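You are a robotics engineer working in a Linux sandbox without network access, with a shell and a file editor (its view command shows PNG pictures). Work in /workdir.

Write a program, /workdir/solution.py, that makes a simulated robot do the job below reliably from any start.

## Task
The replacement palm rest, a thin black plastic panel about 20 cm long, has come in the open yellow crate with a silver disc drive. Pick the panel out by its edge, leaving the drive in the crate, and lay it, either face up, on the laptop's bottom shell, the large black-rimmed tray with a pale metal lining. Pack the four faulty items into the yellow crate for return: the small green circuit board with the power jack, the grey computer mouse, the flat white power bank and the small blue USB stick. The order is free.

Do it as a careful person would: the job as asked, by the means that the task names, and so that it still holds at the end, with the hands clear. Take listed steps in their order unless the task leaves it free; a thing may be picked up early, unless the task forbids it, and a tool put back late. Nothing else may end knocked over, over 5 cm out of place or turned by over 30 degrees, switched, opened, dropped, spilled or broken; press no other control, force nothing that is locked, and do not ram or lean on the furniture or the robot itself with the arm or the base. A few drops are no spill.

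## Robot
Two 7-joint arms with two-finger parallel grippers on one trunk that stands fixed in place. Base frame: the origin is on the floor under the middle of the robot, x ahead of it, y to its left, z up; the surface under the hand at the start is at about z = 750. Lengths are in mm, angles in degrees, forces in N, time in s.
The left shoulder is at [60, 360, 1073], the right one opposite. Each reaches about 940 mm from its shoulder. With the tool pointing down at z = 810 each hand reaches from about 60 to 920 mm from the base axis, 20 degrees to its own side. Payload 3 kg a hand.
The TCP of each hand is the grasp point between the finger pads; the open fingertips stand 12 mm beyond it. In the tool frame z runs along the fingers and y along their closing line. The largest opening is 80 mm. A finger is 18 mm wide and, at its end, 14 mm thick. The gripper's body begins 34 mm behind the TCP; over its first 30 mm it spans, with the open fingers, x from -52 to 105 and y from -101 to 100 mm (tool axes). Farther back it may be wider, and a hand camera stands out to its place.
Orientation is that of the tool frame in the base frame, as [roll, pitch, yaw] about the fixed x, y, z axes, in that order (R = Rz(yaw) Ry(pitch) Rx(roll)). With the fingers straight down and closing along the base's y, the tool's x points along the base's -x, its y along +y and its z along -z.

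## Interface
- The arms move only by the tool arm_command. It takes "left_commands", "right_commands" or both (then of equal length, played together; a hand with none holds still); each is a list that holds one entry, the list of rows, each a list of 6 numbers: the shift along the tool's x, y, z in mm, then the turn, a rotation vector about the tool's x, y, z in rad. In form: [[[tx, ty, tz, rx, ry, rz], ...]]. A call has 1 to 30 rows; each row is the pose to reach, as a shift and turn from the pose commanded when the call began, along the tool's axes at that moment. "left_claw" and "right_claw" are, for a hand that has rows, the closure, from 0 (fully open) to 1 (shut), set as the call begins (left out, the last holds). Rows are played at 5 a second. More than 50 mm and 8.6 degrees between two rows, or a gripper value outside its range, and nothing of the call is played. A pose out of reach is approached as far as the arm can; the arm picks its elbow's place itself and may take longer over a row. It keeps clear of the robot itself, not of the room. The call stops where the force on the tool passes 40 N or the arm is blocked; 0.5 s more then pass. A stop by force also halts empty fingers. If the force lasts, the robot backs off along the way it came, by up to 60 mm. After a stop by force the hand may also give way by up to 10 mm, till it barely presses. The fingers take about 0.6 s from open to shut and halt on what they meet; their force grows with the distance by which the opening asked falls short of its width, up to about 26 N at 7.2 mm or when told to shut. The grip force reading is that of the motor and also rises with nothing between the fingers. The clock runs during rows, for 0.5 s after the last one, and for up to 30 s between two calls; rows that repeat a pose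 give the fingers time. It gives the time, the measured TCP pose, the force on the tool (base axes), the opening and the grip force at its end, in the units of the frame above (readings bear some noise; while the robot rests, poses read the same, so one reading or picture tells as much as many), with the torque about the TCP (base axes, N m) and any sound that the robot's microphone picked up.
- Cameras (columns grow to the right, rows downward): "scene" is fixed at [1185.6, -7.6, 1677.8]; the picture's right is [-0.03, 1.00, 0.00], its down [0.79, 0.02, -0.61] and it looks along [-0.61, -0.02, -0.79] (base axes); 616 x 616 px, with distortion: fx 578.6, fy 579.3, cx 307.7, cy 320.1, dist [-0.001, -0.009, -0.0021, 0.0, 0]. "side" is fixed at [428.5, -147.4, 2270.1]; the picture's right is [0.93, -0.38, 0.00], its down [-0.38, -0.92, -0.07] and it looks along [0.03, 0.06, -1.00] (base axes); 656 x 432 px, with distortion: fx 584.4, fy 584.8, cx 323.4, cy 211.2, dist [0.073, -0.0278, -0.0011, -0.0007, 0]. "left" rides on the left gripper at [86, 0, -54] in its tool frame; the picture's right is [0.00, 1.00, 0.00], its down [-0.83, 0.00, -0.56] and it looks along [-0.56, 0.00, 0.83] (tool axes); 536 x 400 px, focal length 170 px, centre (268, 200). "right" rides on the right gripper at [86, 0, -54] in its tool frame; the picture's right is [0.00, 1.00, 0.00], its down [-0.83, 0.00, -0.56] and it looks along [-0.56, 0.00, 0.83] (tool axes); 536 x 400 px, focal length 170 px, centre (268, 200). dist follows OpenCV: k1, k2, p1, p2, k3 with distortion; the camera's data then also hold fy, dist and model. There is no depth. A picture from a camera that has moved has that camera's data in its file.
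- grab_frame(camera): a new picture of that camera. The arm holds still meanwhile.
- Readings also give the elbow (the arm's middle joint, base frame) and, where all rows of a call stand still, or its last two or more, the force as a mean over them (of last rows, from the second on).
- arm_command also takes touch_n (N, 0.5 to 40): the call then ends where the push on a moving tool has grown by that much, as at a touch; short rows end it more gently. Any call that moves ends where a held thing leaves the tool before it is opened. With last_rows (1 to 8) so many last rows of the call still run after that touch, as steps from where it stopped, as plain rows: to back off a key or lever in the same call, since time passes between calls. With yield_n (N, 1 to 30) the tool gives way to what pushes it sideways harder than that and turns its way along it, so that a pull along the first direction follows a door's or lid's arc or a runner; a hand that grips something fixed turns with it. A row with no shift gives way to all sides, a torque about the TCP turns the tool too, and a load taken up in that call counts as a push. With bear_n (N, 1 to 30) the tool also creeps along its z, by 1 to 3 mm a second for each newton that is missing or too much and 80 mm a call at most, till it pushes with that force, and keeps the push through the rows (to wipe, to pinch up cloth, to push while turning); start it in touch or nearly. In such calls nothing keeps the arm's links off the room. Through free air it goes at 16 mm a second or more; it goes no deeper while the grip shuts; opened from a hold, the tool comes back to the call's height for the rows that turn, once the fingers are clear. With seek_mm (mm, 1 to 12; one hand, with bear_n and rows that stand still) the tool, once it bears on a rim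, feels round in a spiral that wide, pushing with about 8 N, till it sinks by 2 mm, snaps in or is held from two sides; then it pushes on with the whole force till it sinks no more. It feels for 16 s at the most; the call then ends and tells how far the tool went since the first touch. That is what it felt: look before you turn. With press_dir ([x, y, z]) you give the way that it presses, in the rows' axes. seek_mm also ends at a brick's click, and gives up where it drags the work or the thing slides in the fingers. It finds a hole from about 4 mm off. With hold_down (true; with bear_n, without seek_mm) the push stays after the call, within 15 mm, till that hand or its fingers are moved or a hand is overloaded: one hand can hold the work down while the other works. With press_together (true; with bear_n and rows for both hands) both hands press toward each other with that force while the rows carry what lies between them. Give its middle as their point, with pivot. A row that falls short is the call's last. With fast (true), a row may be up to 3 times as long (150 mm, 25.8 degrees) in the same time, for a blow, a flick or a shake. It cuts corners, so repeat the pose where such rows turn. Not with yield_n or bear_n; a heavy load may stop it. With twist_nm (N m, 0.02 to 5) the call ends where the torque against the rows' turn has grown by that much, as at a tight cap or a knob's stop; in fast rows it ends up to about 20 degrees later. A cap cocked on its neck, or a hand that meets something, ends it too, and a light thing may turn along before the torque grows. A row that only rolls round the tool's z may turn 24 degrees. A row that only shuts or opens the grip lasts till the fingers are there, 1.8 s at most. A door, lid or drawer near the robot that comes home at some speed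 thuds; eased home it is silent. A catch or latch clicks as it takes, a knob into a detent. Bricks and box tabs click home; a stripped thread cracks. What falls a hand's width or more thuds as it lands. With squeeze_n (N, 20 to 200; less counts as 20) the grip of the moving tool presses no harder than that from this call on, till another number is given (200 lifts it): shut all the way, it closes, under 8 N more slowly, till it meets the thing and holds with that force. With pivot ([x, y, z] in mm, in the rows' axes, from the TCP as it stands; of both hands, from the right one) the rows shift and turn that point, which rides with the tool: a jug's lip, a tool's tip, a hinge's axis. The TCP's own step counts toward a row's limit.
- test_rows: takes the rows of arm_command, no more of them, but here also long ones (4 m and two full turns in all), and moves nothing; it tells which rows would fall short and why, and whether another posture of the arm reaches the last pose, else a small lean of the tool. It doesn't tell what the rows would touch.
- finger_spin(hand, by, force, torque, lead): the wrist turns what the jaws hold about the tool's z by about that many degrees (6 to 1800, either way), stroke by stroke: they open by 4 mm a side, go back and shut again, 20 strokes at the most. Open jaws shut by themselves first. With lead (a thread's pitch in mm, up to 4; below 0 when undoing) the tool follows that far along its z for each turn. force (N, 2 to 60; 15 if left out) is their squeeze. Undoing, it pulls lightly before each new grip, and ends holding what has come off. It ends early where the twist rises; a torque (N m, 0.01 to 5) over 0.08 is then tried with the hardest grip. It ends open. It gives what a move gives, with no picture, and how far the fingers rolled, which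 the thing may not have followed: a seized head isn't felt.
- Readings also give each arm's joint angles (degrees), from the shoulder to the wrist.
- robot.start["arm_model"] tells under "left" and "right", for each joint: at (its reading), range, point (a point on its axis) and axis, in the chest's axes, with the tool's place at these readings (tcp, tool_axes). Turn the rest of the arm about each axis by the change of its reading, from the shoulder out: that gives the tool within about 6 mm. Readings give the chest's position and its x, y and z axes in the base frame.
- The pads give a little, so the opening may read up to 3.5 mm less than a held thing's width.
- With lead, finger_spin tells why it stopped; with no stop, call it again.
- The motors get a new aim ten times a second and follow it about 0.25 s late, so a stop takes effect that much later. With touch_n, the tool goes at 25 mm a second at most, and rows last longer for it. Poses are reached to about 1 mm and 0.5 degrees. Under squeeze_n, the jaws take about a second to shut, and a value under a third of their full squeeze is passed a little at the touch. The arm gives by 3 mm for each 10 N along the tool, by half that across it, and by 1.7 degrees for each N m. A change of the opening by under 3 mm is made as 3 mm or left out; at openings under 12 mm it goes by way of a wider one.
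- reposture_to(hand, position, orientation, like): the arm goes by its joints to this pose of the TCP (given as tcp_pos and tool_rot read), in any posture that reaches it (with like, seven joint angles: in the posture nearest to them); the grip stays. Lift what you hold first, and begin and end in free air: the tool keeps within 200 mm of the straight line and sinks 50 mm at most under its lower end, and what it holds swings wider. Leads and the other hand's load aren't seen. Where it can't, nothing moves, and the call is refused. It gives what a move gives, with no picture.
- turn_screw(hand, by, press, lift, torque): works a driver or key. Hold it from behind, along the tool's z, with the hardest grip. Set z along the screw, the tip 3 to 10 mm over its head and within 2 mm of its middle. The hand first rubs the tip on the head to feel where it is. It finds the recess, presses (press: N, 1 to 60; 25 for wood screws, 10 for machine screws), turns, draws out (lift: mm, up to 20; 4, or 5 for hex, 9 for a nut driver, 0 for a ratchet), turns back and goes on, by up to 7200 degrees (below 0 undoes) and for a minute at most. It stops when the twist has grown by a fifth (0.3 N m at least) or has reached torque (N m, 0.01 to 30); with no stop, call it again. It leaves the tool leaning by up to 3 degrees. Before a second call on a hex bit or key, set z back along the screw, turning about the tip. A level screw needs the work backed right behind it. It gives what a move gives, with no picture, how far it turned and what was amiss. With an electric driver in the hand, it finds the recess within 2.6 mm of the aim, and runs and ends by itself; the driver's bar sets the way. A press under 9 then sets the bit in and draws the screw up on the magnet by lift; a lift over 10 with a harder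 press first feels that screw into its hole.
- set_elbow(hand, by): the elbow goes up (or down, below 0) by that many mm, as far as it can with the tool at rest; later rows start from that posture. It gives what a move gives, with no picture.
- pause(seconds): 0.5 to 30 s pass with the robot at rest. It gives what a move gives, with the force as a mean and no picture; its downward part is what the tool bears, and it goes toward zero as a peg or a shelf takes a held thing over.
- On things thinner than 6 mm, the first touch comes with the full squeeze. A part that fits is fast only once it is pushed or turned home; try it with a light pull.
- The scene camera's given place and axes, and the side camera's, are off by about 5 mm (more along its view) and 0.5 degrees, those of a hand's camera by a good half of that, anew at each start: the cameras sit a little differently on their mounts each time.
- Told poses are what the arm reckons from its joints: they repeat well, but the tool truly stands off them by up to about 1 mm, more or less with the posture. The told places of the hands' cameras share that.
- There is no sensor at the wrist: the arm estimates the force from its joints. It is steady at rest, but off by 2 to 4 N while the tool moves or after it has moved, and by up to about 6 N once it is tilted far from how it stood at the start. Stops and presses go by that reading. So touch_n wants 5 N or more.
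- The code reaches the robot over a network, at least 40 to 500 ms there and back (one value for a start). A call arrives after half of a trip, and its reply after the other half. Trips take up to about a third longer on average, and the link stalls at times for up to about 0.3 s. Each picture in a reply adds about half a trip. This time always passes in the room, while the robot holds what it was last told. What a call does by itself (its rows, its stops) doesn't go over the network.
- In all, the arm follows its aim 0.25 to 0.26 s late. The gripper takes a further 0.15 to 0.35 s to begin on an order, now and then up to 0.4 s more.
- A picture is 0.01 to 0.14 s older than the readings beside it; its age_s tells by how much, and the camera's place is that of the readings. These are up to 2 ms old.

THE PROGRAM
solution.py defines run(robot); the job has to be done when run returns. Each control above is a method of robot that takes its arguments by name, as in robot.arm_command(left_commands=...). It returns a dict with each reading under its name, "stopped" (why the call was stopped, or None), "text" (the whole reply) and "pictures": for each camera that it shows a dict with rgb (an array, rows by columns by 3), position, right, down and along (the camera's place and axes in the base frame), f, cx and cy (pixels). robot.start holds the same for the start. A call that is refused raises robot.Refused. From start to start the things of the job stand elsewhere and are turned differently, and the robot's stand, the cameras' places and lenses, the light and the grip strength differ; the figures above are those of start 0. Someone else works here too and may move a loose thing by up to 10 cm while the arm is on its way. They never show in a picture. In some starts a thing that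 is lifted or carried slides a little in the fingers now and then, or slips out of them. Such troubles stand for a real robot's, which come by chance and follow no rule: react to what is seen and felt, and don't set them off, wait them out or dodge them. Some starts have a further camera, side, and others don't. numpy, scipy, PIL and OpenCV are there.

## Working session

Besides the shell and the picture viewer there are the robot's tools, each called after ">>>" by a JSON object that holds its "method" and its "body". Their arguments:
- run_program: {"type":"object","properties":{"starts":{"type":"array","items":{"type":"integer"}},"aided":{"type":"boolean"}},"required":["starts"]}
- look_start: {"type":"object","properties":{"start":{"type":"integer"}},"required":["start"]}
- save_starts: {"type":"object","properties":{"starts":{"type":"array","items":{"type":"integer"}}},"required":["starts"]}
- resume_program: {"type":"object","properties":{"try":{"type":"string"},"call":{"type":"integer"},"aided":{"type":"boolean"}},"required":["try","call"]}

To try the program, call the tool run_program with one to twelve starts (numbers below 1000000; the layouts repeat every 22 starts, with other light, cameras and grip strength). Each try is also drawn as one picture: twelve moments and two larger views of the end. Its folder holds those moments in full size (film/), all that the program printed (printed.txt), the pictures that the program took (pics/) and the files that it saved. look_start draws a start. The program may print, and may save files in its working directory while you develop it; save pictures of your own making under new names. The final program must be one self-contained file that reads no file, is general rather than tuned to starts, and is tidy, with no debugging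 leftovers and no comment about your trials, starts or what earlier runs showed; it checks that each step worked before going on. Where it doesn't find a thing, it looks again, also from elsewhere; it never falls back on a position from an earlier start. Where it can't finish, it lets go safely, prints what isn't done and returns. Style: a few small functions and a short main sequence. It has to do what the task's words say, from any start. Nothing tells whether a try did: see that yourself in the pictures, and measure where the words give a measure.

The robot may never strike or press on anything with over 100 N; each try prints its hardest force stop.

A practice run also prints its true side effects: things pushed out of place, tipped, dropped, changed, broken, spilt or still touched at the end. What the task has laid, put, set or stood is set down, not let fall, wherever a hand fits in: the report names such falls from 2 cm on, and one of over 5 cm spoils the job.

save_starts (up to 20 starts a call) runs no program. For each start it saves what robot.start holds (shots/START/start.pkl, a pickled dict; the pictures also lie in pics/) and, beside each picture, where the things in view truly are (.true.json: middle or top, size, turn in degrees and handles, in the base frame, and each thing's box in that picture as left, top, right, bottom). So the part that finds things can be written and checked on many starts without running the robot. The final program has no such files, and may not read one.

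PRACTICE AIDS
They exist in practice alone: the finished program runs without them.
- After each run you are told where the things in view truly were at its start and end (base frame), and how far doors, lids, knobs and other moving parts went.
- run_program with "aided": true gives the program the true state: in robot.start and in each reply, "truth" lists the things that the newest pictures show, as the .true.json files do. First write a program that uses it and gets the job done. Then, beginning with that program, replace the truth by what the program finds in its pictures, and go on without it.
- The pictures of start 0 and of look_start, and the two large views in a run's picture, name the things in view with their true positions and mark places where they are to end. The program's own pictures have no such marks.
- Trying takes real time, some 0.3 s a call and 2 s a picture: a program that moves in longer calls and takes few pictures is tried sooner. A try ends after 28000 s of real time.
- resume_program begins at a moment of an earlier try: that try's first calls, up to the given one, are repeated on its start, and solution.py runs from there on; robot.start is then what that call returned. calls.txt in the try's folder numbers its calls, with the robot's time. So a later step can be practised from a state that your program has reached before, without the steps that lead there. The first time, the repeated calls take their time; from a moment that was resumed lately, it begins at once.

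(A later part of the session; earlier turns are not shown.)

>>> {"method": "run_program", "body": {"starts": [176,177,178,179,180,181,183,184,185,186,187,169], "aided": true}}

```text
start 176: the program ran to its end; ended at 436 s after 171 calls; force stops 0; side effects: none; picture: runs/035_start176/film.png
truly, at the start (base frame, mm): palm rest middle [460.0, -50.0, 881.0], turned 180.0 degrees; laptop bottom shell middle [831.0, -17.0, 775.0], turned 90.0 degrees; power bank middle [554.0, 332.0, 758.0], turned -73.0 degrees; parts bin middle [524.0, -16.0, 812.0], turned -130.0 degrees; power jack board middle [392.0, 188.0, 757.0], turned 86.0 degrees; computer mouse middle [456.0, -447.0, 769.0], turned -24.0 degrees; usb stick middle [561.0, 195.0, 754.0], turned 17.0 degrees; disc drive tray middle [452.0, -69.0, 889.0], slid to 0.0 (shut 0.0, open 95.0); disc drive middle [456.0, -58.0, 890.0], turned -173.0 degrees; tweezers leg middle [652.0, 253.0, 754.0], turned to -0.0 degrees (shut 0.0, open 6.0); tweezers middle [658.0, 256.0, 754.0], turned 90.0 degrees
truly, at the end (base frame, mm): palm rest middle [829.0, -28.0, 786.0], turned 180.0 degrees; laptop bottom shell middle [831.0, -17.0, 775.0], turned 90.0 degrees; power bank middle [520.0, -19.0, 782.0], turned -40.0 degrees; parts bin middle [520.0, -20.0, 812.0], turned -130.0 degrees; power jack board middle [453.0, -11.0, 774.0], turned 50.0 degrees; computer mouse middle [512.0, -28.0, 808.0], turned -40.0 degrees; usb stick middle [429.0, 25.0, 758.0], turned 57.0 degrees
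truly, parts that move: disc drive tray slides from 0 (shut) to 95 (open) mm: 0 at the start, 0 to 0 on the way, 0 at the end; tweezers leg turns from 0 (shut) to 6 (open) degrees: -0 at the start, -0 to -0 on the way, -0 at the end; bit case lid turns from 0 (shut) to 180 (open) degrees: 180 at the start, 180 to 180 on the way, 180 at the end; disc drive eject button slides from 0 (shut) to 2 (open) mm: -0 at the start, -0 to -0 on the way, -0 at the end; fan rotor turns from 0 (shut) to 360 (open) degrees: 0 at the start, 0 to 0 on the way, 0 at the end; multimeter dial turns from 0 (shut) to 120 (open) degrees: 0 at the start, 0 to 0 on the way, 0 at the end; bench socket switch turns from -14 (shut) to 14 (open) degrees: -14 at the start, -14 to -14 on the way, -14 at the end
Setback: the left arm was stopped: stopped in row 5 (left hand): the held thing left the tool; the commanded pose is now the measured one
Setback: the right arm was stopped: stopped in row 5 (right hand): the held thing left the tool; the commanded pose is now the measured one
sim 436 s, real 553 s

start 177: the program ran to its end; ended at 347 s after 164 calls; force stops 0; side effects: none; picture: runs/035_start177/film.png
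truly, at the start (base frame, mm): palm rest middle [361.0, 10.0, 836.0], turned -170.0 degrees; laptop bottom shell middle [731.0, 33.0, 775.0], turned 90.0 degrees; power bank middle [332.0, 395.0, 758.0], turned 157.0 degrees; parts bin middle [400.0, -101.0, 812.0], turned -71.0 degrees; power jack board middle [350.0, 308.0, 757.0], turned 49.0 degrees; computer mouse middle [328.0, -458.0, 769.0], turned -91.0 degrees; usb stick middle [434.0, 271.0, 754.0], turned -21.0 degrees; soldering iron cord middle [732.0, -227.0, 777.0]; soldering iron plug middle [615.0, -420.0, 807.0], turned 90.0 degrees; display hinge rail middle [791.0, -165.0, 754.0], turned 177.0 degrees; laptop display middle [746.0, 19.0, 758.0], turned 90.0 degrees; bench socket switch middle [615.0, -498.0, 789.0], turned to -14.0 degrees (shut -14.0, open 14.0); tweezers leg middle [552.0, 303.0, 754.0], turned to -0.0 degrees (shut 0.0, open 6.0); tweezers middle [558.0, 306.0, 754.0], turned 90.0 degrees; copper braid coil middle [843.0, -183.0, 752.0], turned 90.0 degrees
truly, at the end (base frame, mm): palm rest middle [728.0, 73.0, 784.0], turned 180.0 degrees; laptop bottom shell middle [731.0, 33.0, 775.0], turned 90.0 degrees; power bank middle [400.0, -98.0, 779.0], turned 19.0 degrees; parts bin middle [399.0, -99.0, 812.0], turned -71.0 degrees; power jack board middle [370.0, -95.0, 762.0], turned 16.0 degrees; computer mouse middle [398.0, -91.0, 805.0], turned 16.0 degrees; usb stick middle [330.0, -100.0, 758.0], turned -72.0 degrees
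truly, parts that move: bench socket switch turns from -14 (shut) to 14 (open) degrees: -14 at the start, -14 to -14 on the way, -14 at the end; tweezers leg turns from 0 (shut) to 6 (open) degrees: -0 at the start, -0 to -0 on the way, -0 at the end; disc drive tray slides from 0 (shut) to 95 (open) mm: 0 at the start, 0 to 0 on the way, 0 at the end; bit case lid turns from 0 (shut) to 180 (open) degrees: 180 at the start, 180 to 180 on the way, 180 at the end; fan rotor turns from 0 (shut) to 360 (open) degrees: 0 at the start, 0 to 0 on the way, 0 at the end; disc drive eject button slides from 0 (shut) to 2 (open) mm: -0 at the start, -0 to -0 on the way, -0 at the end; hinge leaf turns from 0 (shut) to 175 (open) degrees: -0 at the start, -0 to -0 on the way, -0 at the end
The drive is not seen lying in the crate; it is left where it is.
Setback: the power bank has moved
sim 347 s, real 465 s

start 178: the program ran to its end; ended at 380 s after 142 calls; force stops 0; side effects: none; picture: runs/035_start178/film.png
truly, at the start (base frame, mm): palm rest middle [360.0, -50.0, 881.0], turned -180.0 degrees; laptop bottom shell middle [731.0, -17.0, 775.0], turned 90.0 degrees; power bank middle [434.0, 476.0, 757.0], turned 99.0 degrees; parts bin middle [394.0, -112.0, 812.0], turned 118.0 degrees; power jack board middle [326.0, 148.0, 757.0], turned -44.0 degrees; computer mouse middle [465.0, -319.0, 769.0], turned 131.0 degrees; usb stick middle [514.0, 115.0, 754.0], turned -148.0 degrees; steel parts dish middle [630.0, 300.0, 759.0], turned 86.0 degrees; soldering iron cord middle [732.0, -277.0, 777.0]; tweezers middle [558.0, 256.0, 754.0], turned 90.0 degrees; tweezers leg middle [552.0, 253.0, 754.0], turned to -0.0 degrees (shut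 0.0, open 6.0); modem card middle [778.0, 265.0, 754.0], turned 78.0 degrees; laptop speaker middle [783.0, 224.0, 756.0], turned 105.0 degrees; disc drive middle [356.0, -58.0, 890.0], turned -173.0 degrees; disc drive tray middle [352.0, -69.0, 889.0], slid to 0.0 (shut 0.0, open 95.0); bit case lid middle [814.0, 247.0, 753.0], turned to 180.0 degrees (shut 0.0, open 180.0)
truly, at the end (base frame, mm): palm rest middle [740.0, -8.0, 782.0], turned 84.0 degrees; laptop bottom shell middle [731.0, -17.0, 775.0], turned 90.0 degrees; power bank middle [394.0, -118.0, 782.0], turned 28.0 degrees; parts bin middle [397.0, -117.0, 812.0], turned 118.0 degrees; power jack board middle [456.0, -118.0, 774.0], turned -62.0 degrees; computer mouse middle [398.0, -121.0, 810.0], turned -147.0 degrees; usb stick middle [458.0, -57.0, 763.0], turned -58.0 degrees
truly, parts that move: tweezers leg turns from 0 (shut) to 6 (open) degrees: -0 at the start, -0 to -0 on the way, -0 at the end; disc drive tray slides from 0 (shut) to 95 (open) mm: 0 at the start, 0 to 0 on the way, 0 at the end; bit case lid turns from 0 (shut) to 180 (open) degrees: 180 at the start, 180 to 180 on the way, 180 at the end; bench socket switch turns from -14 (shut) to 14 (open) degrees: -14 at the start, -14 to -14 on the way, -14 at the end; fan rotor turns from 0 (shut) to 360 (open) degrees: 0 at the start, 0 to 0 on the way, 0 at the end; multimeter dial turns from 0 (shut) to 120 (open) degrees: 0 at the start, 0 to 0 on the way, 0 at the end
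sim 380 s, real 477 s

start 179: the program ran to its end; ended at 343 s after 142 calls; force stops 0; side effects: none; picture: runs/035_start179/film.png
truly, at the start (base frame, mm): palm rest middle [460.0, 50.0, 881.0], turned 180.0 degrees; laptop bottom shell middle [831.0, 83.0, 775.0], turned 90.0 degrees; power bank middle [485.0, 436.0, 758.0], turned 167.0 degrees; parts bin middle [518.0, -41.0, 812.0], turned -4.0 degrees; power jack board middle [637.0, 182.0, 757.0], turned -179.0 degrees; computer mouse middle [478.0, -305.0, 769.0], turned 118.0 degrees; usb stick middle [602.0, 253.0, 754.0], turned -142.0 degrees; disc drive middle [456.0, 42.0, 890.0], turned -173.0 degrees; disc drive tray middle [452.0, 31.0, 889.0], slid to 0.0 (shut 0.0, open 95.0); tweezers leg middle [652.0, 353.0, 754.0], turned to -0.0 degrees (shut 0.0, open 6.0); tweezers middle [658.0, 356.0, 754.0], turned 90.0 degrees; steel parts dish middle [730.0, 400.0, 759.0], turned 86.0 degrees
truly, at the end (base frame, mm): palm rest middle [835.0, 67.0, 786.0], turned -86.0 degrees; laptop bottom shell middle [831.0, 83.0, 775.0], turned 90.0 degrees; power bank middle [524.0, -43.0, 782.0], turned 86.0 degrees; parts bin middle [525.0, -42.0, 812.0], turned -4.0 degrees; power jack board middle [487.0, -120.0, 766.0], turned 173.0 degrees; computer mouse middle [522.0, -42.0, 809.0], turned 90.0 degrees; usb stick middle [490.0, -90.0, 771.0], turned 170.0 degrees
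truly, parts that move: disc drive tray slides from 0 (shut) to 95 (open) mm: 0 at the start, 0 to 0 on the way, 0 at the end; tweezers leg turns from 0 (shut) to 6 (open) degrees: -0 at the start, -0 to -0 on the way, -0 at the end; bench socket switch turns from -14 (shut) to 14 (open) degrees: -14 at the start, -14 to -14 on the way, -14 at the end; disc drive eject button slides from 0 (shut) to 2 (open) mm: -0 at the start, -0 to -0 on the way, -0 at the end; bit case lid turns from 0 (shut) to 180 (open) degrees: 180 at the start, 180 to 180 on the way, 180 at the end; fan rotor turns from 0 (shut) to 360 (open) degrees: 0 at the start, 0 to 0 on the way, 0 at the end
sim 343 s, real 456 s

start 180: the program ran to its end; ended at 424 s after 174 calls; force stops 0; side effects: none; picture: runs/035_start180/film.png
truly, at the start (base frame, mm): palm rest middle [360.0, -50.0, 881.0], turned 180.0 degrees; laptop bottom shell middle [731.0, -17.0, 775.0], turned 90.0 degrees; power bank middle [305.0, 483.0, 757.0], turned 167.0 degrees; parts bin middle [440.0, -77.0, 812.0], turned -163.0 degrees; power jack board middle [407.0, 142.0, 757.0], turned 132.0 degrees; computer mouse middle [375.0, -288.0, 769.0], turned -5.0 degrees; usb stick middle [352.0, 243.0, 754.0], turned -1.0 degrees; laptop display middle [746.0, -31.0, 758.0], turned 90.0 degrees; soldering iron cord middle [732.0, -277.0, 777.0]; steel parts dish middle [630.0, 300.0, 759.0], turned 86.0 degrees; tweezers leg middle [552.0, 253.0, 754.0], turned to -0.0 degrees (shut 0.0, open 6.0); tweezers middle [558.0, 256.0, 754.0], turned 90.0 degrees; disc drive middle [356.0, -58.0, 890.0], turned -173.0 degrees; disc drive tray middle [352.0, -69.0, 889.0], slid to 0.0 (shut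 0.0, open 95.0); display hinge rail middle [790.0, -215.0, 754.0], turned 177.0 degrees; white aerial wire middle [858.0, -90.0, 762.0]
truly, at the end (base frame, mm): palm rest middle [733.0, -3.0, 788.0], turned 180.0 degrees; laptop bottom shell middle [731.0, -17.0, 775.0], turned 90.0 degrees; power bank middle [414.0, -39.0, 790.0], turned 108.0 degrees; parts bin middle [427.0, -80.0, 812.0], turned -162.0 degrees; power jack board middle [382.0, -52.0, 774.0], turned 6.0 degrees; computer mouse middle [419.0, -55.0, 817.0], turned 98.0 degrees; usb stick middle [388.0, -22.0, 771.0], turned 19.0 degrees
truly, parts that move: tweezers leg turns from 0 (shut) to 6 (open) degrees: -0 at the start, -0 to -0 on the way, -0 at the end; disc drive tray slides from 0 (shut) to 95 (open) mm: 0 at the start, 0 to 0 on the way, 0 at the end; bit case lid turns from 0 (shut) to 180 (open) degrees: 180 at the start, 180 to 180 on the way, 180 at the end; bench socket switch turns from -14 (shut) to 14 (open) degrees: -14 at the start, -14 to -14 on the way, -14 at the end; fan rotor turns from 0 (shut) to 360 (open) degrees: 0 at the start, 0 to 0 on the way, 0 at the end; multimeter dial turns from 0 (shut) to 120 (open) degrees: 0 at the start, 0 to 0 on the way, 0 at the end
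Setback: the USB stick has moved
sim 424 s, real 558 s

start 181: the program ran to its end; ended at 368 s after 144 calls; force stops 0; side effects: none; picture: runs/035_start181/film.png
truly, at the start (base frame, mm): palm rest middle [360.0, -50.0, 881.0], turned -180.0 degrees; laptop bottom shell middle [731.0, -17.0, 775.0], turned 90.0 degrees; power bank middle [375.0, 356.0, 758.0], turned 112.0 degrees; parts bin middle [406.0, -104.0, 812.0], turned 35.0 degrees; power jack board middle [295.0, 130.0, 757.0], turned 120.0 degrees; computer mouse middle [489.0, -402.0, 769.0], turned 143.0 degrees; usb stick middle [380.0, 269.0, 754.0], turned 168.0 degrees; disc drive middle [356.0, -58.0, 890.0], turned -173.0 degrees; disc drive tray middle [352.0, -69.0, 889.0], slid to 0.0 (shut 0.0, open 95.0); tweezers leg middle [552.0, 253.0, 754.0], turned to -0.0 degrees (shut 0.0, open 6.0); tweezers middle [558.0, 256.0, 754.0], turned 90.0 degrees; steel parts dish middle [630.0, 300.0, 759.0], turned 86.0 degrees; soldering iron cord middle [732.0, -277.0, 777.0]; small plastic cup middle [600.0, 480.0, 772.0], turned 90.0 degrees
truly, at the end (base frame, mm): palm rest middle [736.0, -25.0, 786.0], turned -86.0 degrees; laptop bottom shell middle [731.0, -17.0, 775.0], turned 90.0 degrees; power bank middle [398.0, -108.0, 782.0], turned -56.0 degrees; parts bin middle [399.0, -110.0, 812.0], turned 34.0 degrees; power jack board middle [397.0, -171.0, 780.0], turned 21.0 degrees; computer mouse middle [404.0, -105.0, 808.0], turned 129.0 degrees; usb stick middle [405.0, -185.0, 771.0], turned -149.0 degrees
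truly, parts that move: disc drive tray slides from 0 (shut) to 95 (open) mm: 0 at the start, 0 to 0 on the way, 0 at the end; tweezers leg turns from 0 (shut) to 6 (open) degrees: -0 at the start, -0 to -0 on the way, -0 at the end; bit case lid turns from 0 (shut) to 180 (open) degrees: 180 at the start, 180 to 180 on the way, 180 at the end; bench socket switch turns from -14 (shut) to 14 (open) degrees: -14 at the start, -14 to -14 on the way, -14 at the end; fan rotor turns from 0 (shut) to 360 (open) degrees: 0 at the start, 0 to 0 on the way, 0 at the end
sim 368 s, real 475 s

start 183: the program ran to its end; ended at 341 s after 148 calls; force stops 0; side effects: none; picture: runs/035_start183/film.png
truly, at the start (base frame, mm): palm rest middle [310.0, -50.0, 881.0], turned -180.0 degrees; laptop bottom shell middle [681.0, -17.0, 775.0], turned 90.0 degrees; power bank middle [296.0, 521.0, 757.0], turned -162.0 degrees; parts bin middle [298.0, -131.0, 812.0], turned -2.0 degrees; power jack board middle [411.0, 189.0, 757.0], turned -166.0 degrees; computer mouse middle [337.0, -522.0, 769.0], turned -149.0 degrees; usb stick middle [366.0, 271.0, 754.0], turned 40.0 degrees; soldering iron cord middle [682.0, -277.0, 777.0]; display hinge rail middle [740.0, -215.0, 754.0], turned 177.0 degrees; copper braid coil middle [793.0, -233.0, 752.0], turned 90.0 degrees; soldering iron plug middle [565.0, -470.0, 807.0], turned 90.0 degrees; laptop display middle [696.0, -31.0, 758.0], turned 90.0 degrees; card reader board middle [812.0, -273.0, 751.0], turned 90.0 degrees; white aerial wire middle [808.0, -90.0, 762.0]; disc drive middle [306.0, -58.0, 890.0], turned -173.0 degrees; disc drive tray middle [302.0, -69.0, 889.0], slid to 0.0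 (shut 0.0, open 95.0)
truly, at the end (base frame, mm): palm rest middle [682.0, 0.0, 785.0], turned 93.0 degrees; laptop bottom shell middle [681.0, -17.0, 775.0], turned 90.0 degrees; power bank middle [289.0, -173.0, 790.0], turned 87.0 degrees; parts bin middle [291.0, -132.0, 812.0], turned -3.0 degrees; power jack board middle [257.0, -168.0, 774.0], turned 175.0 degrees; computer mouse middle [286.0, -153.0, 817.0], turned -88.0 degrees; usb stick middle [264.0, -195.0, 771.0], turned -3.0 degrees
truly, parts that move: disc drive tray slides from 0 (shut) to 95 (open) mm: 0 at the start, 0 to 0 on the way, 0 at the end; tweezers leg turns from 0 (shut) to 6 (open) degrees: -0 at the start, -0 to -0 on the way, -0 at the end; bit case lid turns from 0 (shut) to 180 (open) degrees: 180 at the start, 180 to 180 on the way, 180 at the end; bench socket switch turns from -14 (shut) to 14 (open) degrees: -14 at the start, -14 to -14 on the way, -14 at the end; fan rotor turns from 0 (shut) to 360 (open) degrees: 0 at the start, 0 to 0 on the way, 0 at the end; hinge leaf turns from 0 (shut) to 175 (open) degrees: -0 at the start, -0 to -0 on the way, -0 at the end; multimeter dial turns from 0 (shut) to 120 (open) degrees: 0 at the start, 0 to 0 on the way, 0 at the end; board holder jaw slides from 0 (shut) to 60 (open) mm: -0 at the start, -0 to -0 on the way, -0 at the end
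sim 341 s, real 469 s

start 184: the program ran to its end; ended at 426 s after 199 calls; force stops 0; side effects: none; picture: runs/035_start184/film.png
truly, at the start (base frame, mm): palm rest middle [360.0, -50.0, 881.0], turned -180.0 degrees; laptop bottom shell middle [731.0, -17.0, 775.0], turned 90.0 degrees; power bank middle [468.0, 434.0, 758.0], turned -91.0 degrees; parts bin middle [400.0, -120.0, 812.0], turned 43.0 degrees; power jack board middle [387.0, 208.0, 757.0], turned 31.0 degrees; computer mouse middle [457.0, -330.0, 769.0], turned -86.0 degrees; usb stick middle [320.0, 95.0, 754.0], turned -139.0 degrees; disc drive eject button middle [377.0, -123.0, 890.0], slid to -0.0 (shut 0.0, open 2.0); disc drive tray middle [352.0, -69.0, 889.0], slid to 0.0 (shut 0.0, open 95.0); disc drive middle [356.0, -58.0, 890.0], turned -173.0 degrees; tweezers leg middle [552.0, 253.0, 754.0], turned to -0.0 degrees (shut 0.0, open 6.0); tweezers middle [558.0, 256.0, 754.0], turned 90.0 degrees; steel parts dish middle [630.0, 300.0, 759.0], turned 86.0 degrees; soldering iron cord middle [732.0, -277.0, 777.0]; soldering iron plug middle [615.0, -470.0, 807.0], turned 90.0 degrees; laptop display middle [746.0, -31.0, 758.0], turned 90.0 degrees
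truly, at the end (base frame, mm): palm rest middle [715.0, -15.0, 785.0], turned 89.0 degrees; laptop bottom shell middle [731.0, -17.0, 775.0], turned 90.0 degrees; power bank middle [396.0, -123.0, 783.0], turned 133.0 degrees; parts bin middle [396.0, -123.0, 812.0], turned 43.0 degrees; power jack board middle [408.0, -187.0, 783.0], turned 41.0 degrees; computer mouse middle [397.0, -124.0, 810.0], turned -54.0 degrees; usb stick middle [413.0, -192.0, 771.0], turned -136.0 degrees
truly, parts that move: disc drive eject button slides from 0 (shut) to 2 (open) mm: -0 at the start, -0 to -0 on the way, -0 at the end; disc drive tray slides from 0 (shut) to 95 (open) mm: 0 at the start, 0 to 0 on the way, 0 at the end; tweezers leg turns from 0 (shut) to 6 (open) degrees: -0 at the start, -0 to -0 on the way, -0 at the end; bit case lid turns from 0 (shut) to 180 (open) degrees: 180 at the start, 180 to 180 on the way, 180 at the end; bench socket switch turns from -14 (shut) to 14 (open) degrees: -14 at the start, -14 to -14 on the way, -14 at the end; fan rotor turns from 0 (shut) to 360 (open) degrees: 0 at the start, 0 to 0 on the way, 0 at the end; multimeter dial turns from 0 (shut) to 120 (open) degrees: 0 at the start, 0 to 0 on the way, 0 at the end
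Setback: the left arm was stopped: stopped in row 7 (left hand): the held thing left the tool; the commanded pose is now the measured one
Setback: the left arm was stopped: stopped in row 15 (left hand): the held thing left the tool; the commanded pose is now the measured one
Setback: the mouse has moved
sim 426 s, real 567 s

start 185: the program ran to its end; ended at 349 s after 148 calls; force stops 0; side effects: none; picture: runs/035_start185/film.png
truly, at the start (base frame, mm): palm rest middle [460.0, -50.0, 881.0], turned -180.0 degrees; laptop bottom shell middle [831.0, -17.0, 775.0], turned 90.0 degrees; power bank middle [441.0, 454.0, 757.0], turned -85.0 degrees; parts bin middle [445.0, -106.0, 812.0], turned -177.0 degrees; power jack board middle [398.0, 216.0, 757.0], turned -152.0 degrees; computer mouse middle [436.0, -336.0, 769.0], turned 24.0 degrees; usb stick middle [486.0, 163.0, 754.0], turned 20.0 degrees; disc drive tray middle [452.0, -69.0, 889.0], slid to 0.0 (shut 0.0, open 95.0); disc drive middle [456.0, -58.0, 890.0], turned -173.0 degrees; tweezers leg middle [652.0, 253.0, 754.0], turned to -0.0 degrees (shut 0.0, open 6.0); tweezers middle [658.0, 256.0, 754.0], turned 90.0 degrees; steel parts dish middle [730.0, 300.0, 759.0], turned 86.0 degrees; small plastic cup middle [700.0, 480.0, 772.0], turned 90.0 degrees; foam swab middle [718.0, 534.0, 753.0], turned 1.0 degrees
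truly, at the end (base frame, mm): palm rest middle [831.0, -12.0, 788.0], turned 177.0 degrees; laptop bottom shell middle [831.0, -17.0, 775.0], turned 90.0 degrees; power bank middle [439.0, -78.0, 788.0], turned -86.0 degrees; parts bin middle [440.0, -101.0, 812.0], turned -176.0 degrees; power jack board middle [430.0, -57.0, 776.0], turned 165.0 degrees; computer mouse middle [442.0, -105.0, 810.0], turned 94.0 degrees; usb stick middle [431.0, -31.0, 771.0], turned -21.0 degrees
truly, parts that move: disc drive tray slides from 0 (shut) to 95 (open) mm: 0 at the start, 0 to 0 on the way, 0 at the end; tweezers leg turns from 0 (shut) to 6 (open) degrees: -0 at the start, -0 to -0 on the way, -0 at the end; bit case lid turns from 0 (shut) to 180 (open) degrees: 180 at the start, 180 to 180 on the way, 180 at the end; disc drive eject button slides from 0 (shut) to 2 (open) mm: -0 at the start, -0 to -0 on the way, -0 at the end; fan rotor turns from 0 (shut) to 360 (open) degrees: 0 at the start, 0 to 0 on the way, 0 at the end; multimeter dial turns from 0 (shut) to 120 (open) degrees: 0 at the start, 0 to 0 on the way, 0 at the end; bench socket switch turns from -14 (shut) to 14 (open) degrees: -14 at the start, -14 to -14 on the way, -14 at the end
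sim 349 s, real 533 s

start 186: the program ran to its end; ended at 393 s after 148 calls; force stops 0; side effects: none; picture: runs/035_start186/film.png
truly, at the start (base frame, mm): palm rest middle [468.0, -41.0, 839.0], turned -164.0 degrees; laptop bottom shell middle [831.0, -17.0, 775.0], turned 90.0 degrees; power bank middle [478.0, 343.0, 758.0], turned 97.0 degrees; parts bin middle [548.0, 52.0, 812.0], turned -178.0 degrees; power jack board middle [403.0, 183.0, 757.0], turned 170.0 degrees; computer mouse middle [469.0, -404.0, 769.0], turned -47.0 degrees; usb stick middle [503.0, 220.0, 754.0], turned 63.0 degrees; tweezers leg middle [652.0, 253.0, 754.0], turned to -0.0 degrees (shut 0.0, open 6.0); soldering iron cord middle [832.0, -277.0, 777.0]; tweezers middle [658.0, 256.0, 754.0], turned 90.0 degrees; laptop display middle [846.0, -31.0, 758.0], turned 90.0 degrees
truly, at the end (base frame, mm): palm rest middle [829.0, -5.0, 785.0], turned 89.0 degrees; laptop bottom shell middle [831.0, -17.0, 775.0], turned 90.0 degrees; power bank middle [554.0, 50.0, 772.0], turned 94.0 degrees; parts bin middle [554.0, 52.0, 812.0], turned -176.0 degrees; power jack board middle [514.0, 105.0, 767.0], turned -174.0 degrees; computer mouse middle [564.0, 53.0, 798.0], turned -89.0 degrees; usb stick middle [532.0, 115.0, 758.0], turned 3.0 degrees
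truly, parts that move: tweezers leg turns from 0 (shut) to 6 (open) degrees: -0 at the start, -0 to -0 on the way, -0 at the end; bit case lid turns from 0 (shut) to 180 (open) degrees: 180 at the start, 180 to 180 on the way, 180 at the end; disc drive tray slides from 0 (shut) to 95 (open) mm: 0 at the start, 0 to 0 on the way, 0 at the end; fan rotor turns from 0 (shut) to 360 (open) degrees: 0 at the start, 0 to 0 on the way, 0 at the end; hinge leaf turns from 0 (shut) to 175 (open) degrees: -0 at the start, -0 to -0 on the way, -0 at the end; multimeter dial turns from 0 (shut) to 120 (open) degrees: 0 at the start, 0 to 0 on the way, 0 at the end; bench socket switch turns from -14 (shut) to 14 (open) degrees: -14 at the start, -14 to -14 on the way, -14 at the end
The drive is not seen lying in the crate; it is left where it is.
sim 393 s, real 515 s

start 187: the program ran to its end; ended at 537 s after 243 calls; force stops 0; side effects: mouse was dropped, not set down; computer mouse was let fall 12 cm into its place; picture: runs/035_start187/film.png
truly, at the start (base frame, mm): palm rest middle [311.0, -37.0, 841.0], turned -179.0 degrees; laptop bottom shell middle [681.0, 33.0, 775.0], turned 90.0 degrees; power bank middle [395.0, 302.0, 758.0], turned -87.0 degrees; parts bin middle [326.0, -76.0, 812.0], turned -89.0 degrees; power jack board middle [256.0, 160.0, 757.0], turned 19.0 degrees; computer mouse middle [285.0, -367.0, 769.0], turned -69.0 degrees; usb stick middle [340.0, 164.0, 754.0], turned -71.0 degrees; soldering iron cord middle [682.0, -227.0, 777.0]; tweezers middle [508.0, 306.0, 754.0], turned 90.0 degrees; tweezers leg middle [502.0, 303.0, 754.0], turned to -0.0 degrees (shut 0.0, open 6.0); soldering iron plug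 middle [565.0, -420.0, 807.0], turned 90.0 degrees; steel parts dish middle [580.0, 350.0, 759.0], turned 86.0 degrees; disc drive middle [317.0, -80.0, 808.0], turned -179.0 degrees; disc drive tray middle [312.0, -86.0, 799.0], slid to 0.0 (shut 0.0, open 95.0); display hinge rail middle [741.0, -165.0, 754.0], turned 177.0 degrees; laptop display middle [696.0, 19.0, 758.0], turned 90.0 degrees
truly, at the end (base frame, mm): palm rest middle [679.0, 53.0, 785.0], turned 1.0 degrees; laptop bottom shell middle [681.0, 33.0, 775.0], turned 90.0 degrees; power bank middle [326.0, -76.0, 782.0], turned 1.0 degrees; parts bin middle [326.0, -77.0, 812.0], turned -89.0 degrees; power jack board middle [255.0, -41.0, 774.0], turned -81.0 degrees; computer mouse middle [408.0, -85.0, 776.0], turned -175.0 degrees; usb stick middle [235.0, -70.0, 758.0], turned -71.0 degrees
truly, parts that move: tweezers leg turns from 0 (shut) to 6 (open) degrees: -0 at the start, -0 to -0 on the way, -0 at the end; disc drive tray slides from 0 (shut) to 95 (open) mm: 0 at the start, 0 to 0 on the way, 0 at the end; bit case lid turns from 0 (shut) to 180 (open) degrees: 180 at the start, 180 to 180 on the way, 180 at the end; fan rotor turns from 0 (shut) to 360 (open) degrees: 0 at the start, 0 to 0 on the way, 0 at the end; bench socket switch turns from -14 (shut) to 14 (open) degrees: -14 at the start, -14 to -14 on the way, -14 at the end; hinge leaf turns from 0 (shut) to 175 (open) degrees: -0 at the start, -0 to -0 on the way, -0 at the end; multimeter dial turns from 0 (shut) to 120 (open) degrees: 0 at the start, 0 to 0 on the way, 0 at the end; board holder jaw slides from 0 (shut) to 60 (open) mm: -0 at the start, -0 to -0 on the way, -0 at the end
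Setback: the left arm was stopped: stopped in row 16 (left hand): the held thing left the tool; the commanded pose is now the measured one
Setback: the left arm was stopped: stopped in row 4 (left hand): the held thing left the tool; the commanded pose is now the measured one
Setback: the left arm was stopped: stopped in row 5 (left hand): the held thing left the tool; the commanded pose is now the measured one
Setback: the left arm was stopped: stopped in row 7 (left hand): the held thing left the tool; the commanded pose is now the measured one
Setback: the left arm was stopped: stopped in row 20 (left hand): the held thing left the tool; the commanded pose is now the measured one
sim 537 s, real 672 s

start 169: the program ran to its end; ended at 548 s after 212 calls; force stops 0; side effects: none; picture: runs/035_start169/film.png
truly, at the start (base frame, mm): palm rest middle [332.0, -98.0, 832.0], turned 179.0 degrees; laptop bottom shell middle [731.0, -67.0, 775.0], turned 90.0 degrees; power bank middle [334.0, 444.0, 757.0], turned -39.0 degrees; parts bin middle [435.0, -191.0, 812.0], turned 179.0 degrees; power jack board middle [356.0, 270.0, 757.0], turned 132.0 degrees; computer mouse middle [442.0, -394.0, 769.0], turned -55.0 degrees; usb stick middle [478.0, 86.0, 754.0], turned -5.0 degrees; tweezers leg middle [552.0, 203.0, 754.0], turned to -0.0 degrees (shut 0.0, open 6.0); tweezers middle [558.0, 206.0, 754.0], turned 90.0 degrees; disc drive middle [309.0, -109.0, 809.0], turned 179.0 degrees; steel parts dish middle [630.0, 250.0, 759.0], turned 86.0 degrees; disc drive tray middle [307.0, -119.0, 804.0], slid to 0.0 (shut 0.0, open 95.0)
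truly, at the end (base frame, mm): palm rest middle [733.0, -81.0, 786.0], turned -87.0 degrees; laptop bottom shell middle [731.0, -67.0, 775.0], turned 90.0 degrees; power bank middle [438.0, -191.0, 788.0], turned -91.0 degrees; parts bin middle [438.0, -191.0, 812.0], turned 179.0 degrees; power jack board middle [475.0, -136.0, 767.0], turned 7.0 degrees; computer mouse middle [434.0, -192.0, 815.0], turned -95.0 degrees; usb stick middle [454.0, -124.0, 758.0], turned 179.0 degrees
truly, parts that move: tweezers leg turns from 0 (shut) to 6 (open) degrees: -0 at the start, -0 to -0 on the way, -0 at the end; disc drive tray slides from 0 (shut) to 95 (open) mm: 0 at the start, 0 to 0 on the way, 0 at the end; multimeter dial turns from 0 (shut) to 120 (open) degrees: 0 at the start, 0 to 0 on the way, 0 at the end; bit case lid turns from 0 (shut) to 180 (open) degrees: 180 at the start, 180 to 180 on the way, 180 at the end; bench socket switch turns from -14 (shut) to 14 (open) degrees: -14 at the start, -14 to -14 on the way, -14 at the end; fan rotor turns from 0 (shut) to 360 (open) degrees: 0 at the start, 0 to 0 on the way, 0 at the end; disc drive eject button slides from 0 (shut) to 2 (open) mm: -0 at the start, -0 to -0 on the way, -0 at the end
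The drive is not seen lying in the crate; it is left where it is.
Setback: the left arm was stopped: stopped in row 5 (left hand): the held thing left the tool; the commanded pose is now the measured one
Setback: the right arm was stopped: stopped in row 4 (right hand): the held thing left the tool; the commanded pose is now the measured one
sim 548 s, real 648 s
```

```bash
cd /workdir; dev/lg runs/035_start187 | cut -c1-220 | tail -90
```

```text
sed: can't read /workdir/runs/runs/035_start187/log.txt: No such file or directory
```

```bash
cd /workdir; cat dev/hook.py; cat dev/lg; cat dev/slips.py | head -50
```

```text
# ======== development hook
import time as _time, pickle as _pickle, traceback as _tb
np.set_printoptions(precision=1, suppress=True, linewidth=200)
_L = open('log.txt', 'w'); _T0 = _time.time(); _S = {'truth': {}, 'n': 0, 'time': 0, 'pic': 0}
def log(*a): print('%6.1f %4.0f #%d' % (_S['time'], _time.time() - _T0, _S['n']), *a, file=_L, flush=True)
def _p(T): return np.r_[T[:3, 3], Rotation.from_matrix(T[:3, :3]).as_euler('xyz', degrees=True)]
_N = {'USB stick': 'usb stick', 'circuit board': 'power jack board', 'power bank': 'power bank', 'mouse': 'computer mouse', 'shell': 'laptop bottom shell', 'drive': 'disc drive'}
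def _tr(n):
    t = _S['truth'].get(n); return t and (t['centre'], t.get('yaw'), t.get('tilt'))
def _inhand(o, h):
    T = pose(np.array(o[h + '_tcp_pos']), Rotation.from_euler('xyz', o[h + '_tool_rot'], degrees=True).as_matrix())
    if o[h + '_finger_force'] < 8 or o[h + '_gripper_width'] < 3: _S[h] = None; return
    c = [(norm(np.subtract(t['centre'], T[:3, 3])), t) for t in o.get('truth', []) if t['name'] in ('palm rest', 'usb stick', 'power jack board', 'power bank', 'computer mouse')]
    if not c: return
    t = min(c, key=lambda x: x[0])[1]; r = apply(inv(T), t['centre'])
    if _S.get(h) is None or norm(r - _S[h]) > 2.5: log('      INHAND', t['name'], r, 'tilt', t['tilt']); _S[h] = r
class _Rob:
    def __init__(s, r): s.r = r; s.start = r.start; s.Refused = r.Refused; s.see(r.start)
    def see(s, o):
        for t in o.get('truth', []) or []:
            old = _S['truth'].get(t['name'])
            if old and 'centre' in t and norm(np.subtract(old['centre'], t['centre'])) > 2.5 and (t['centre'][2] < 905 or 'drive' in t['name']): log('      truth moved', t['name'], old['centre'], '->', t['centre'], t.get('yaw'), t.get('tilt'))
            if old and 'drive' in t['name'] and abs(old.get('now', 0) - t.get('now', 0)) > 0.3: log('      TRAY', t['name'], t['now'])
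            _S['truth'][t['name']] = t
    def __getattr__(s, name):
        def f(**k):
            try: o = getattr(s.r, name)(**k)
            except s.r.Refused as e: log('    REFUSED', name, str(e)[:200]); raise
            _S['n'] += 1; _S['time'] = o.get('time', _S['time']); s.see(o)
            h = k.get('hand') or ('left' if 'left_commands' in k else 'right')
            if name in ('arm_command', 'reposture_to'):
                log('     ', name[:3], h[0], len(k.get(h + '_commands', [[]])[0]), np.array(o[h + '_tcp_pos']), np.array(o[h + '_tool_rot']).round(), 'w', o[h + '_gripper_width'], 'F', o[h + '_contact_force'], 'q', np.array(o[h + '_joint angles']).round().astype(int), 'like %s' % np.round(k['like']) if 'like' in k else '', o['stopped'] or '')
                _inhand(o, h)
            elif name == 'grab_frame': _S['pic'] += 1
            else: log('     ', name, k)
            return o
        return f
def _wrap(name, show):
    g = globals(); f = g[name]
    def w(*a, **k):
        r = f(*a, **k); log(name, show(a, r)); return r
    g[name] = w
_wrap('find_crate', lambda a, r: (_p(r[0]), round(r[1], 1), _tr('parts bin')))
_wrap('find_panel', lambda a, r: (_p(r[0] @ shift(z=6.5)), round(r[1], 1), _tr('palm rest')))
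_wrap('find_shape', lambda a, r: (a[1].name, _p(r[0])[[0, 1, 2, 5]], round(float(r[1]), 2), _tr(_N.get(a[1].name, 'palm rest')), 'pic', _S['pic']))
_wrap('find_flat_panel', lambda a, r: (_p(r[0])[[0, 1, 2, 5]], round(float(r[1]), 2), _tr('palm rest'), 'pic', _S['pic']))
_wrap('find_fallen_panel', lambda a, r: (_p(r[0] @ shift(z=6.5)), round(r[1], 1), _tr('palm rest'), 'pic', _S['pic']))
_wrap('see_packed', lambda a, r: (a[2].name, r))
_wrap('take_panel', lambda a, r: (r[1][:2, 3], r[1][:2, 2]))
_wrap('pick', lambda a, r: (r[0].name, a[2].width, offset(a[1].places[a[2]] @ DOWN, r[0].pose)))
_wrap('camera_mount', lambda a, r: r)
_wrap('best_ways', lambda a, r: (len(a[1]), len(r), r and (round(r[0][0], 1), round(float(a[2][r[0][1]]), 1), r[0][2].name)))
_fc = fit_crate
def fit_crate(v, g):
    r = _fc(v, g)
    if len(v) == 1: log('fit_crate', offset(g, r[0]), round(r[1], 1), _p(r[0])[[0, 1, 5]], _tr('parts bin'))
    return r
_print = print
def print(*a, **k):
    if 'file' not in k: log('PRINT', *a)
    _print(*a, **k)
_run = run
def run(robot):
    try: _run(_Rob(robot))
    except Exception: log(_tb.format_exc()); _print(_tb.format_exc()[-600:])
    _print('sim %.0f s, real %.0f s' % (_S['time'], _time.time() - _T0))
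#!/bin/bash
# lg RUN [grep -v pattern]
sed 's/stopped in row/row/; s/: the force on the tool changed.*/ TOUCH/; s/np.float64//g; s/array//g; s/\.0\([],]\)/\1/g; s/  */ /g' /workdir/runs/$1/log.txt | grep -v -e 'best_ways (144' -e 'best_ways (25,' -e 'best_ways (1,' -e grab_frame -e 'drive tray' | cut -c1-190
import glob,re,sys
for f in sorted(glob.glob('/workdir/runs/0[2-9][0-9]_*/log.txt')):
    run=f.split('/')[-2]
    if run<sys.argv[1]: continue
    L=open(f).read().splitlines(); pick=None; out=[]; n=0
    for i,l in enumerate(L):
        if ' pick (' in l: pick=(l.split()[0],re.search(r"', (\d+)",l).group(1)); n+=1
        if 'take_panel' in l: pick=(l.split()[0],'panel')
        if 'left the tool' in l and 'PRINT' not in l:
            nxt=next((x for x in L[i:] if ' pick ' in x or 'see_packed' in x or 'find_flat_panel' in x),'')
            z=re.search(r'\[\s*(-?[\d.]+)\s+(-?[\d.]+)\s+(-?[\d.]+)\s*\]',l).group(3)
            out.append('%s dt%.0f z%.0f r%s/%s%s'%(pick[1] if pick else 'panel0',float(l.split()[0])-float(pick[0]) if pick else -1,float(z),re.search(r'row (\d+)',l).group(1),(re.search(r'arm . +(\d+)',l) or [0,0])[1],' INCRATE' if 'see_packed' in nxt and 'True' in nxt else ''))
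    if out: print(run,n,'; '.join(out))
```

```bash
cd /workdir; dev/lg 035_start187 | grep -n -e PRINT -e pick -e INHAND -e 'truth moved' -e see_packed -e 'left the' | tail -60
```

```text
47: 98.6 166 #46 INHAND palm rest [ 2.1 3.5 91.2] tilt 55
48: 102.3 174 #47 truth moved palm rest [311, -38, 841] -> [325, -42, 853] -179.0 73
49: 102.3 174 #47 truth moved disc drive [317, -80, 808] -> [320, -95, 806] -179.0 46
51: 106.1 182 #48 truth moved disc drive [320, -95, 806] -> [320, -71, 760] -179.0 0
57: 112.2 193 #51 INHAND palm rest [ 0.7 1.3 90.9] tilt 30
58: 113.9 196 #52 truth moved palm rest [682, 47, 1056] -> [683, 47, 873] 0.0 30
60: 116.5 201 #53 truth moved palm rest [683, 47, 873] -> [682, 50, 829] 1.0 27
62: 116.5 201 #53 INHAND palm rest [ 0.9 5.4 91.1] tilt 27
63: 118.8 204 #54 truth moved palm rest [682, 50, 829] -> [680, 43, 811] 1.0 17
65: 122.8 210 #55 truth moved palm rest [680, 43, 811] -> [679, 53, 785] 1.0 2
83: 156.9 247 #71 see_packed ('drive', True)
96: 180.4 274 #81 INHAND usb stick [-6.6 -0.4 10.4] tilt 0
97: 180.4 274 #81 pick ('left', 18, ([ 6.1, -0.4, -17.3, -46.6, -0.3, 173.8]))
100: 189.8 289 #84 truth moved usb stick [258, -65, 912] -> [257, -62, 771] -90.0 0
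101: 189.8 289 #84 arm l 17 [258. -56.3 809.2] [180. -16. 91.] w 0.0 F [0.3, 0, -0.3] q [ 44 22 21 133 -21 43 -6] row 16 (left hand): the held thing left the tool; the commanded pose is now the 
102: 189.8 289 #84 PRINT Setback: the left arm was stopped: row 16 (left hand): the held thing left the tool; the commanded pose is now the measured one
147: 248.8 363 #114 see_packed ('USB stick', True)
159: 274.3 395 #124 INHAND power jack board [13.8 0.8 27.8] tilt 0
160: 274.3 395 #124 pick ('left', 40, ([-30.4, 0.2, -16.8, -0.1, 45.1, 0. ]))
163: 284.5 408 #127 truth moved power jack board [260, -55, 918] -> [258, -44, 797] -90.0 29
165: 286.6 410 #128 truth moved power jack board [258, -44, 797] -> [259, -38, 780] -89.0 13
174: 293.4 417 #133 see_packed ('circuit board', True)
184: 312.3 438 #141 INHAND power bank [-30.2 0.4 14.6] tilt 0
185: 312.3 438 #141 pick ('left', 68, ([-32.7, -0.6, -16.1, 18.6, -0.2, 178.9]))
186: 313.6 440 #142 arm l 24 [444.1 266.9 829.4] [-177. 8. 13.] w 50.0 F [0.7, 1, -0.1] q [ 22 8 -8 151 5 30 -158] row 4 (left hand): the held thing left the tool; the commanded pose is now the 
187: 313.6 440 #142 PRINT Setback: the left arm was stopped: row 4 (left hand): the held thing left the tool; the commanded pose is now the measured one
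201: 340.0 465 #154 INHAND power bank [-28.6 -0.2 13.8] tilt 0
202: 340.0 465 #154 pick ('left', 68, ([-31.9, -0.2, -15.6, 18.6, 0.1, 178.9]))
205: 349.9 478 #157 truth moved power bank [326, -74, 942] -> [326, -73, 844] 1.0 38
207: 349.9 478 #157 INHAND power bank [-27.6 -0.6 16.7] tilt 38
208: 353.3 483 #158 truth moved power bank [326, -73, 844] -> [325, -75, 795] 1.0 15
210: 353.3 483 #158 INHAND power bank [-28.4 0.3 11.8] tilt 15
211: 354.5 484 #159 truth moved power bank [325, -75, 795] -> [326, -76, 783] 1.0 8
212: 354.5 484 #159 truth moved usb stick [257, -63, 771] -> [253, -63, 771] -87.0 0
214: 354.5 484 #159 INHAND power bank [-28.8 0. 9. ] tilt 8
215: 357.1 487 #160 truth moved power jack board [259, -38, 782] -> [256, -41, 774] -82.0 0
216: 357.1 487 #160 truth moved usb stick [253, -63, 771] -> [235, -70, 758] -71.0 0
225: 363.2 493 #165 see_packed ('power bank', True)
240: 392.6 518 #177 INHAND computer mouse [-10.9 -1. -1. ] tilt 0
241: 392.6 518 #177 pick ('left', 60, ([ -10.9, 0.4, -15.8, -18.6, -0. , -178.8]))
242: 394.0 520 #178 truth moved computer mouse [284, -365, 769] -> [289, -368, 769] -71.0 14
243: 394.0 520 #178 arm l 20 [ 321.2 -340.3 836.3] [-179. 11. 26.] w 41.9 F [-1.5, 0.3, -2.4] q [ 35 66 50 72 -38 60 -70] row 5 (left hand): the held thing left the tool; the commanded pose is n
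244: 394.0 520 #178 PRINT Setback: the left arm was stopped: row 5 (left hand): the held thing left the tool; the commanded pose is now the measured one
263: 429.3 549 #194 INHAND computer mouse [-19. 0. 0.8] tilt 14
264: 429.3 549 #194 pick ('left', 60, ([ -18.5, -0.1, -15.9, -18.5, 0.3, -179. ]))
265: 431.2 551 #195 truth moved computer mouse [289, -367, 769] -> [343, -331, 769] -76.0 0
266: 431.2 551 #195 arm l 20 [ 353.4 -318.8 863. ] [178. 10. 3.] w 41.9 F [0.8, 0.5, -2.8] q [ 36 60 44 73 -30 63 -99] row 7 (left hand): the held thing left the tool; the commanded pose is now 
267: 431.2 551 #195 PRINT Setback: the left arm was stopped: row 7 (left hand): the held thing left the tool; the commanded pose is now the measured one
287: 472.0 597 #212 INHAND computer mouse [-10. -1.2 -1.3] tilt 0
288: 472.0 597 #212 pick ('left', 60, ([-10.4, -1. , -15.7, 18.8, -0.2, 179. ]))
289: 476.9 604 #213 truth moved computer mouse [343, -330, 769] -> [396, -106, 796] 170.0 67
290: 476.9 604 #213 arm l 20 [325.4 -64.9 927.3] [-180. -0. 91.] w 41.9 F [0.1, -0.5, -1.4] q [ 7 7 50 136 -9 40 -25] row 20 (left hand): the held thing left the tool; the commanded pose is now 
291: 476.9 604 #213 PRINT Setback: the left arm was stopped: row 20 (left hand): the held thing left the tool; the commanded pose is now the measured one
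292: 477.4 604 #214 truth moved computer mouse [396, -106, 796] -> [408, -85, 776] -175.0 13
293: 477.4 604 #214 arm l 6 [325.3 -64.9 927.3] [-180. -0. 91.] w 41.9 F [-0.1, -0.8, -1.4] q [ 7 7 50 136 -9 40 -25] row 1 (left hand): the held thing left the tool; the commanded pose is now t
336: 529.4 665 #241 see_packed ('mouse', True)
```

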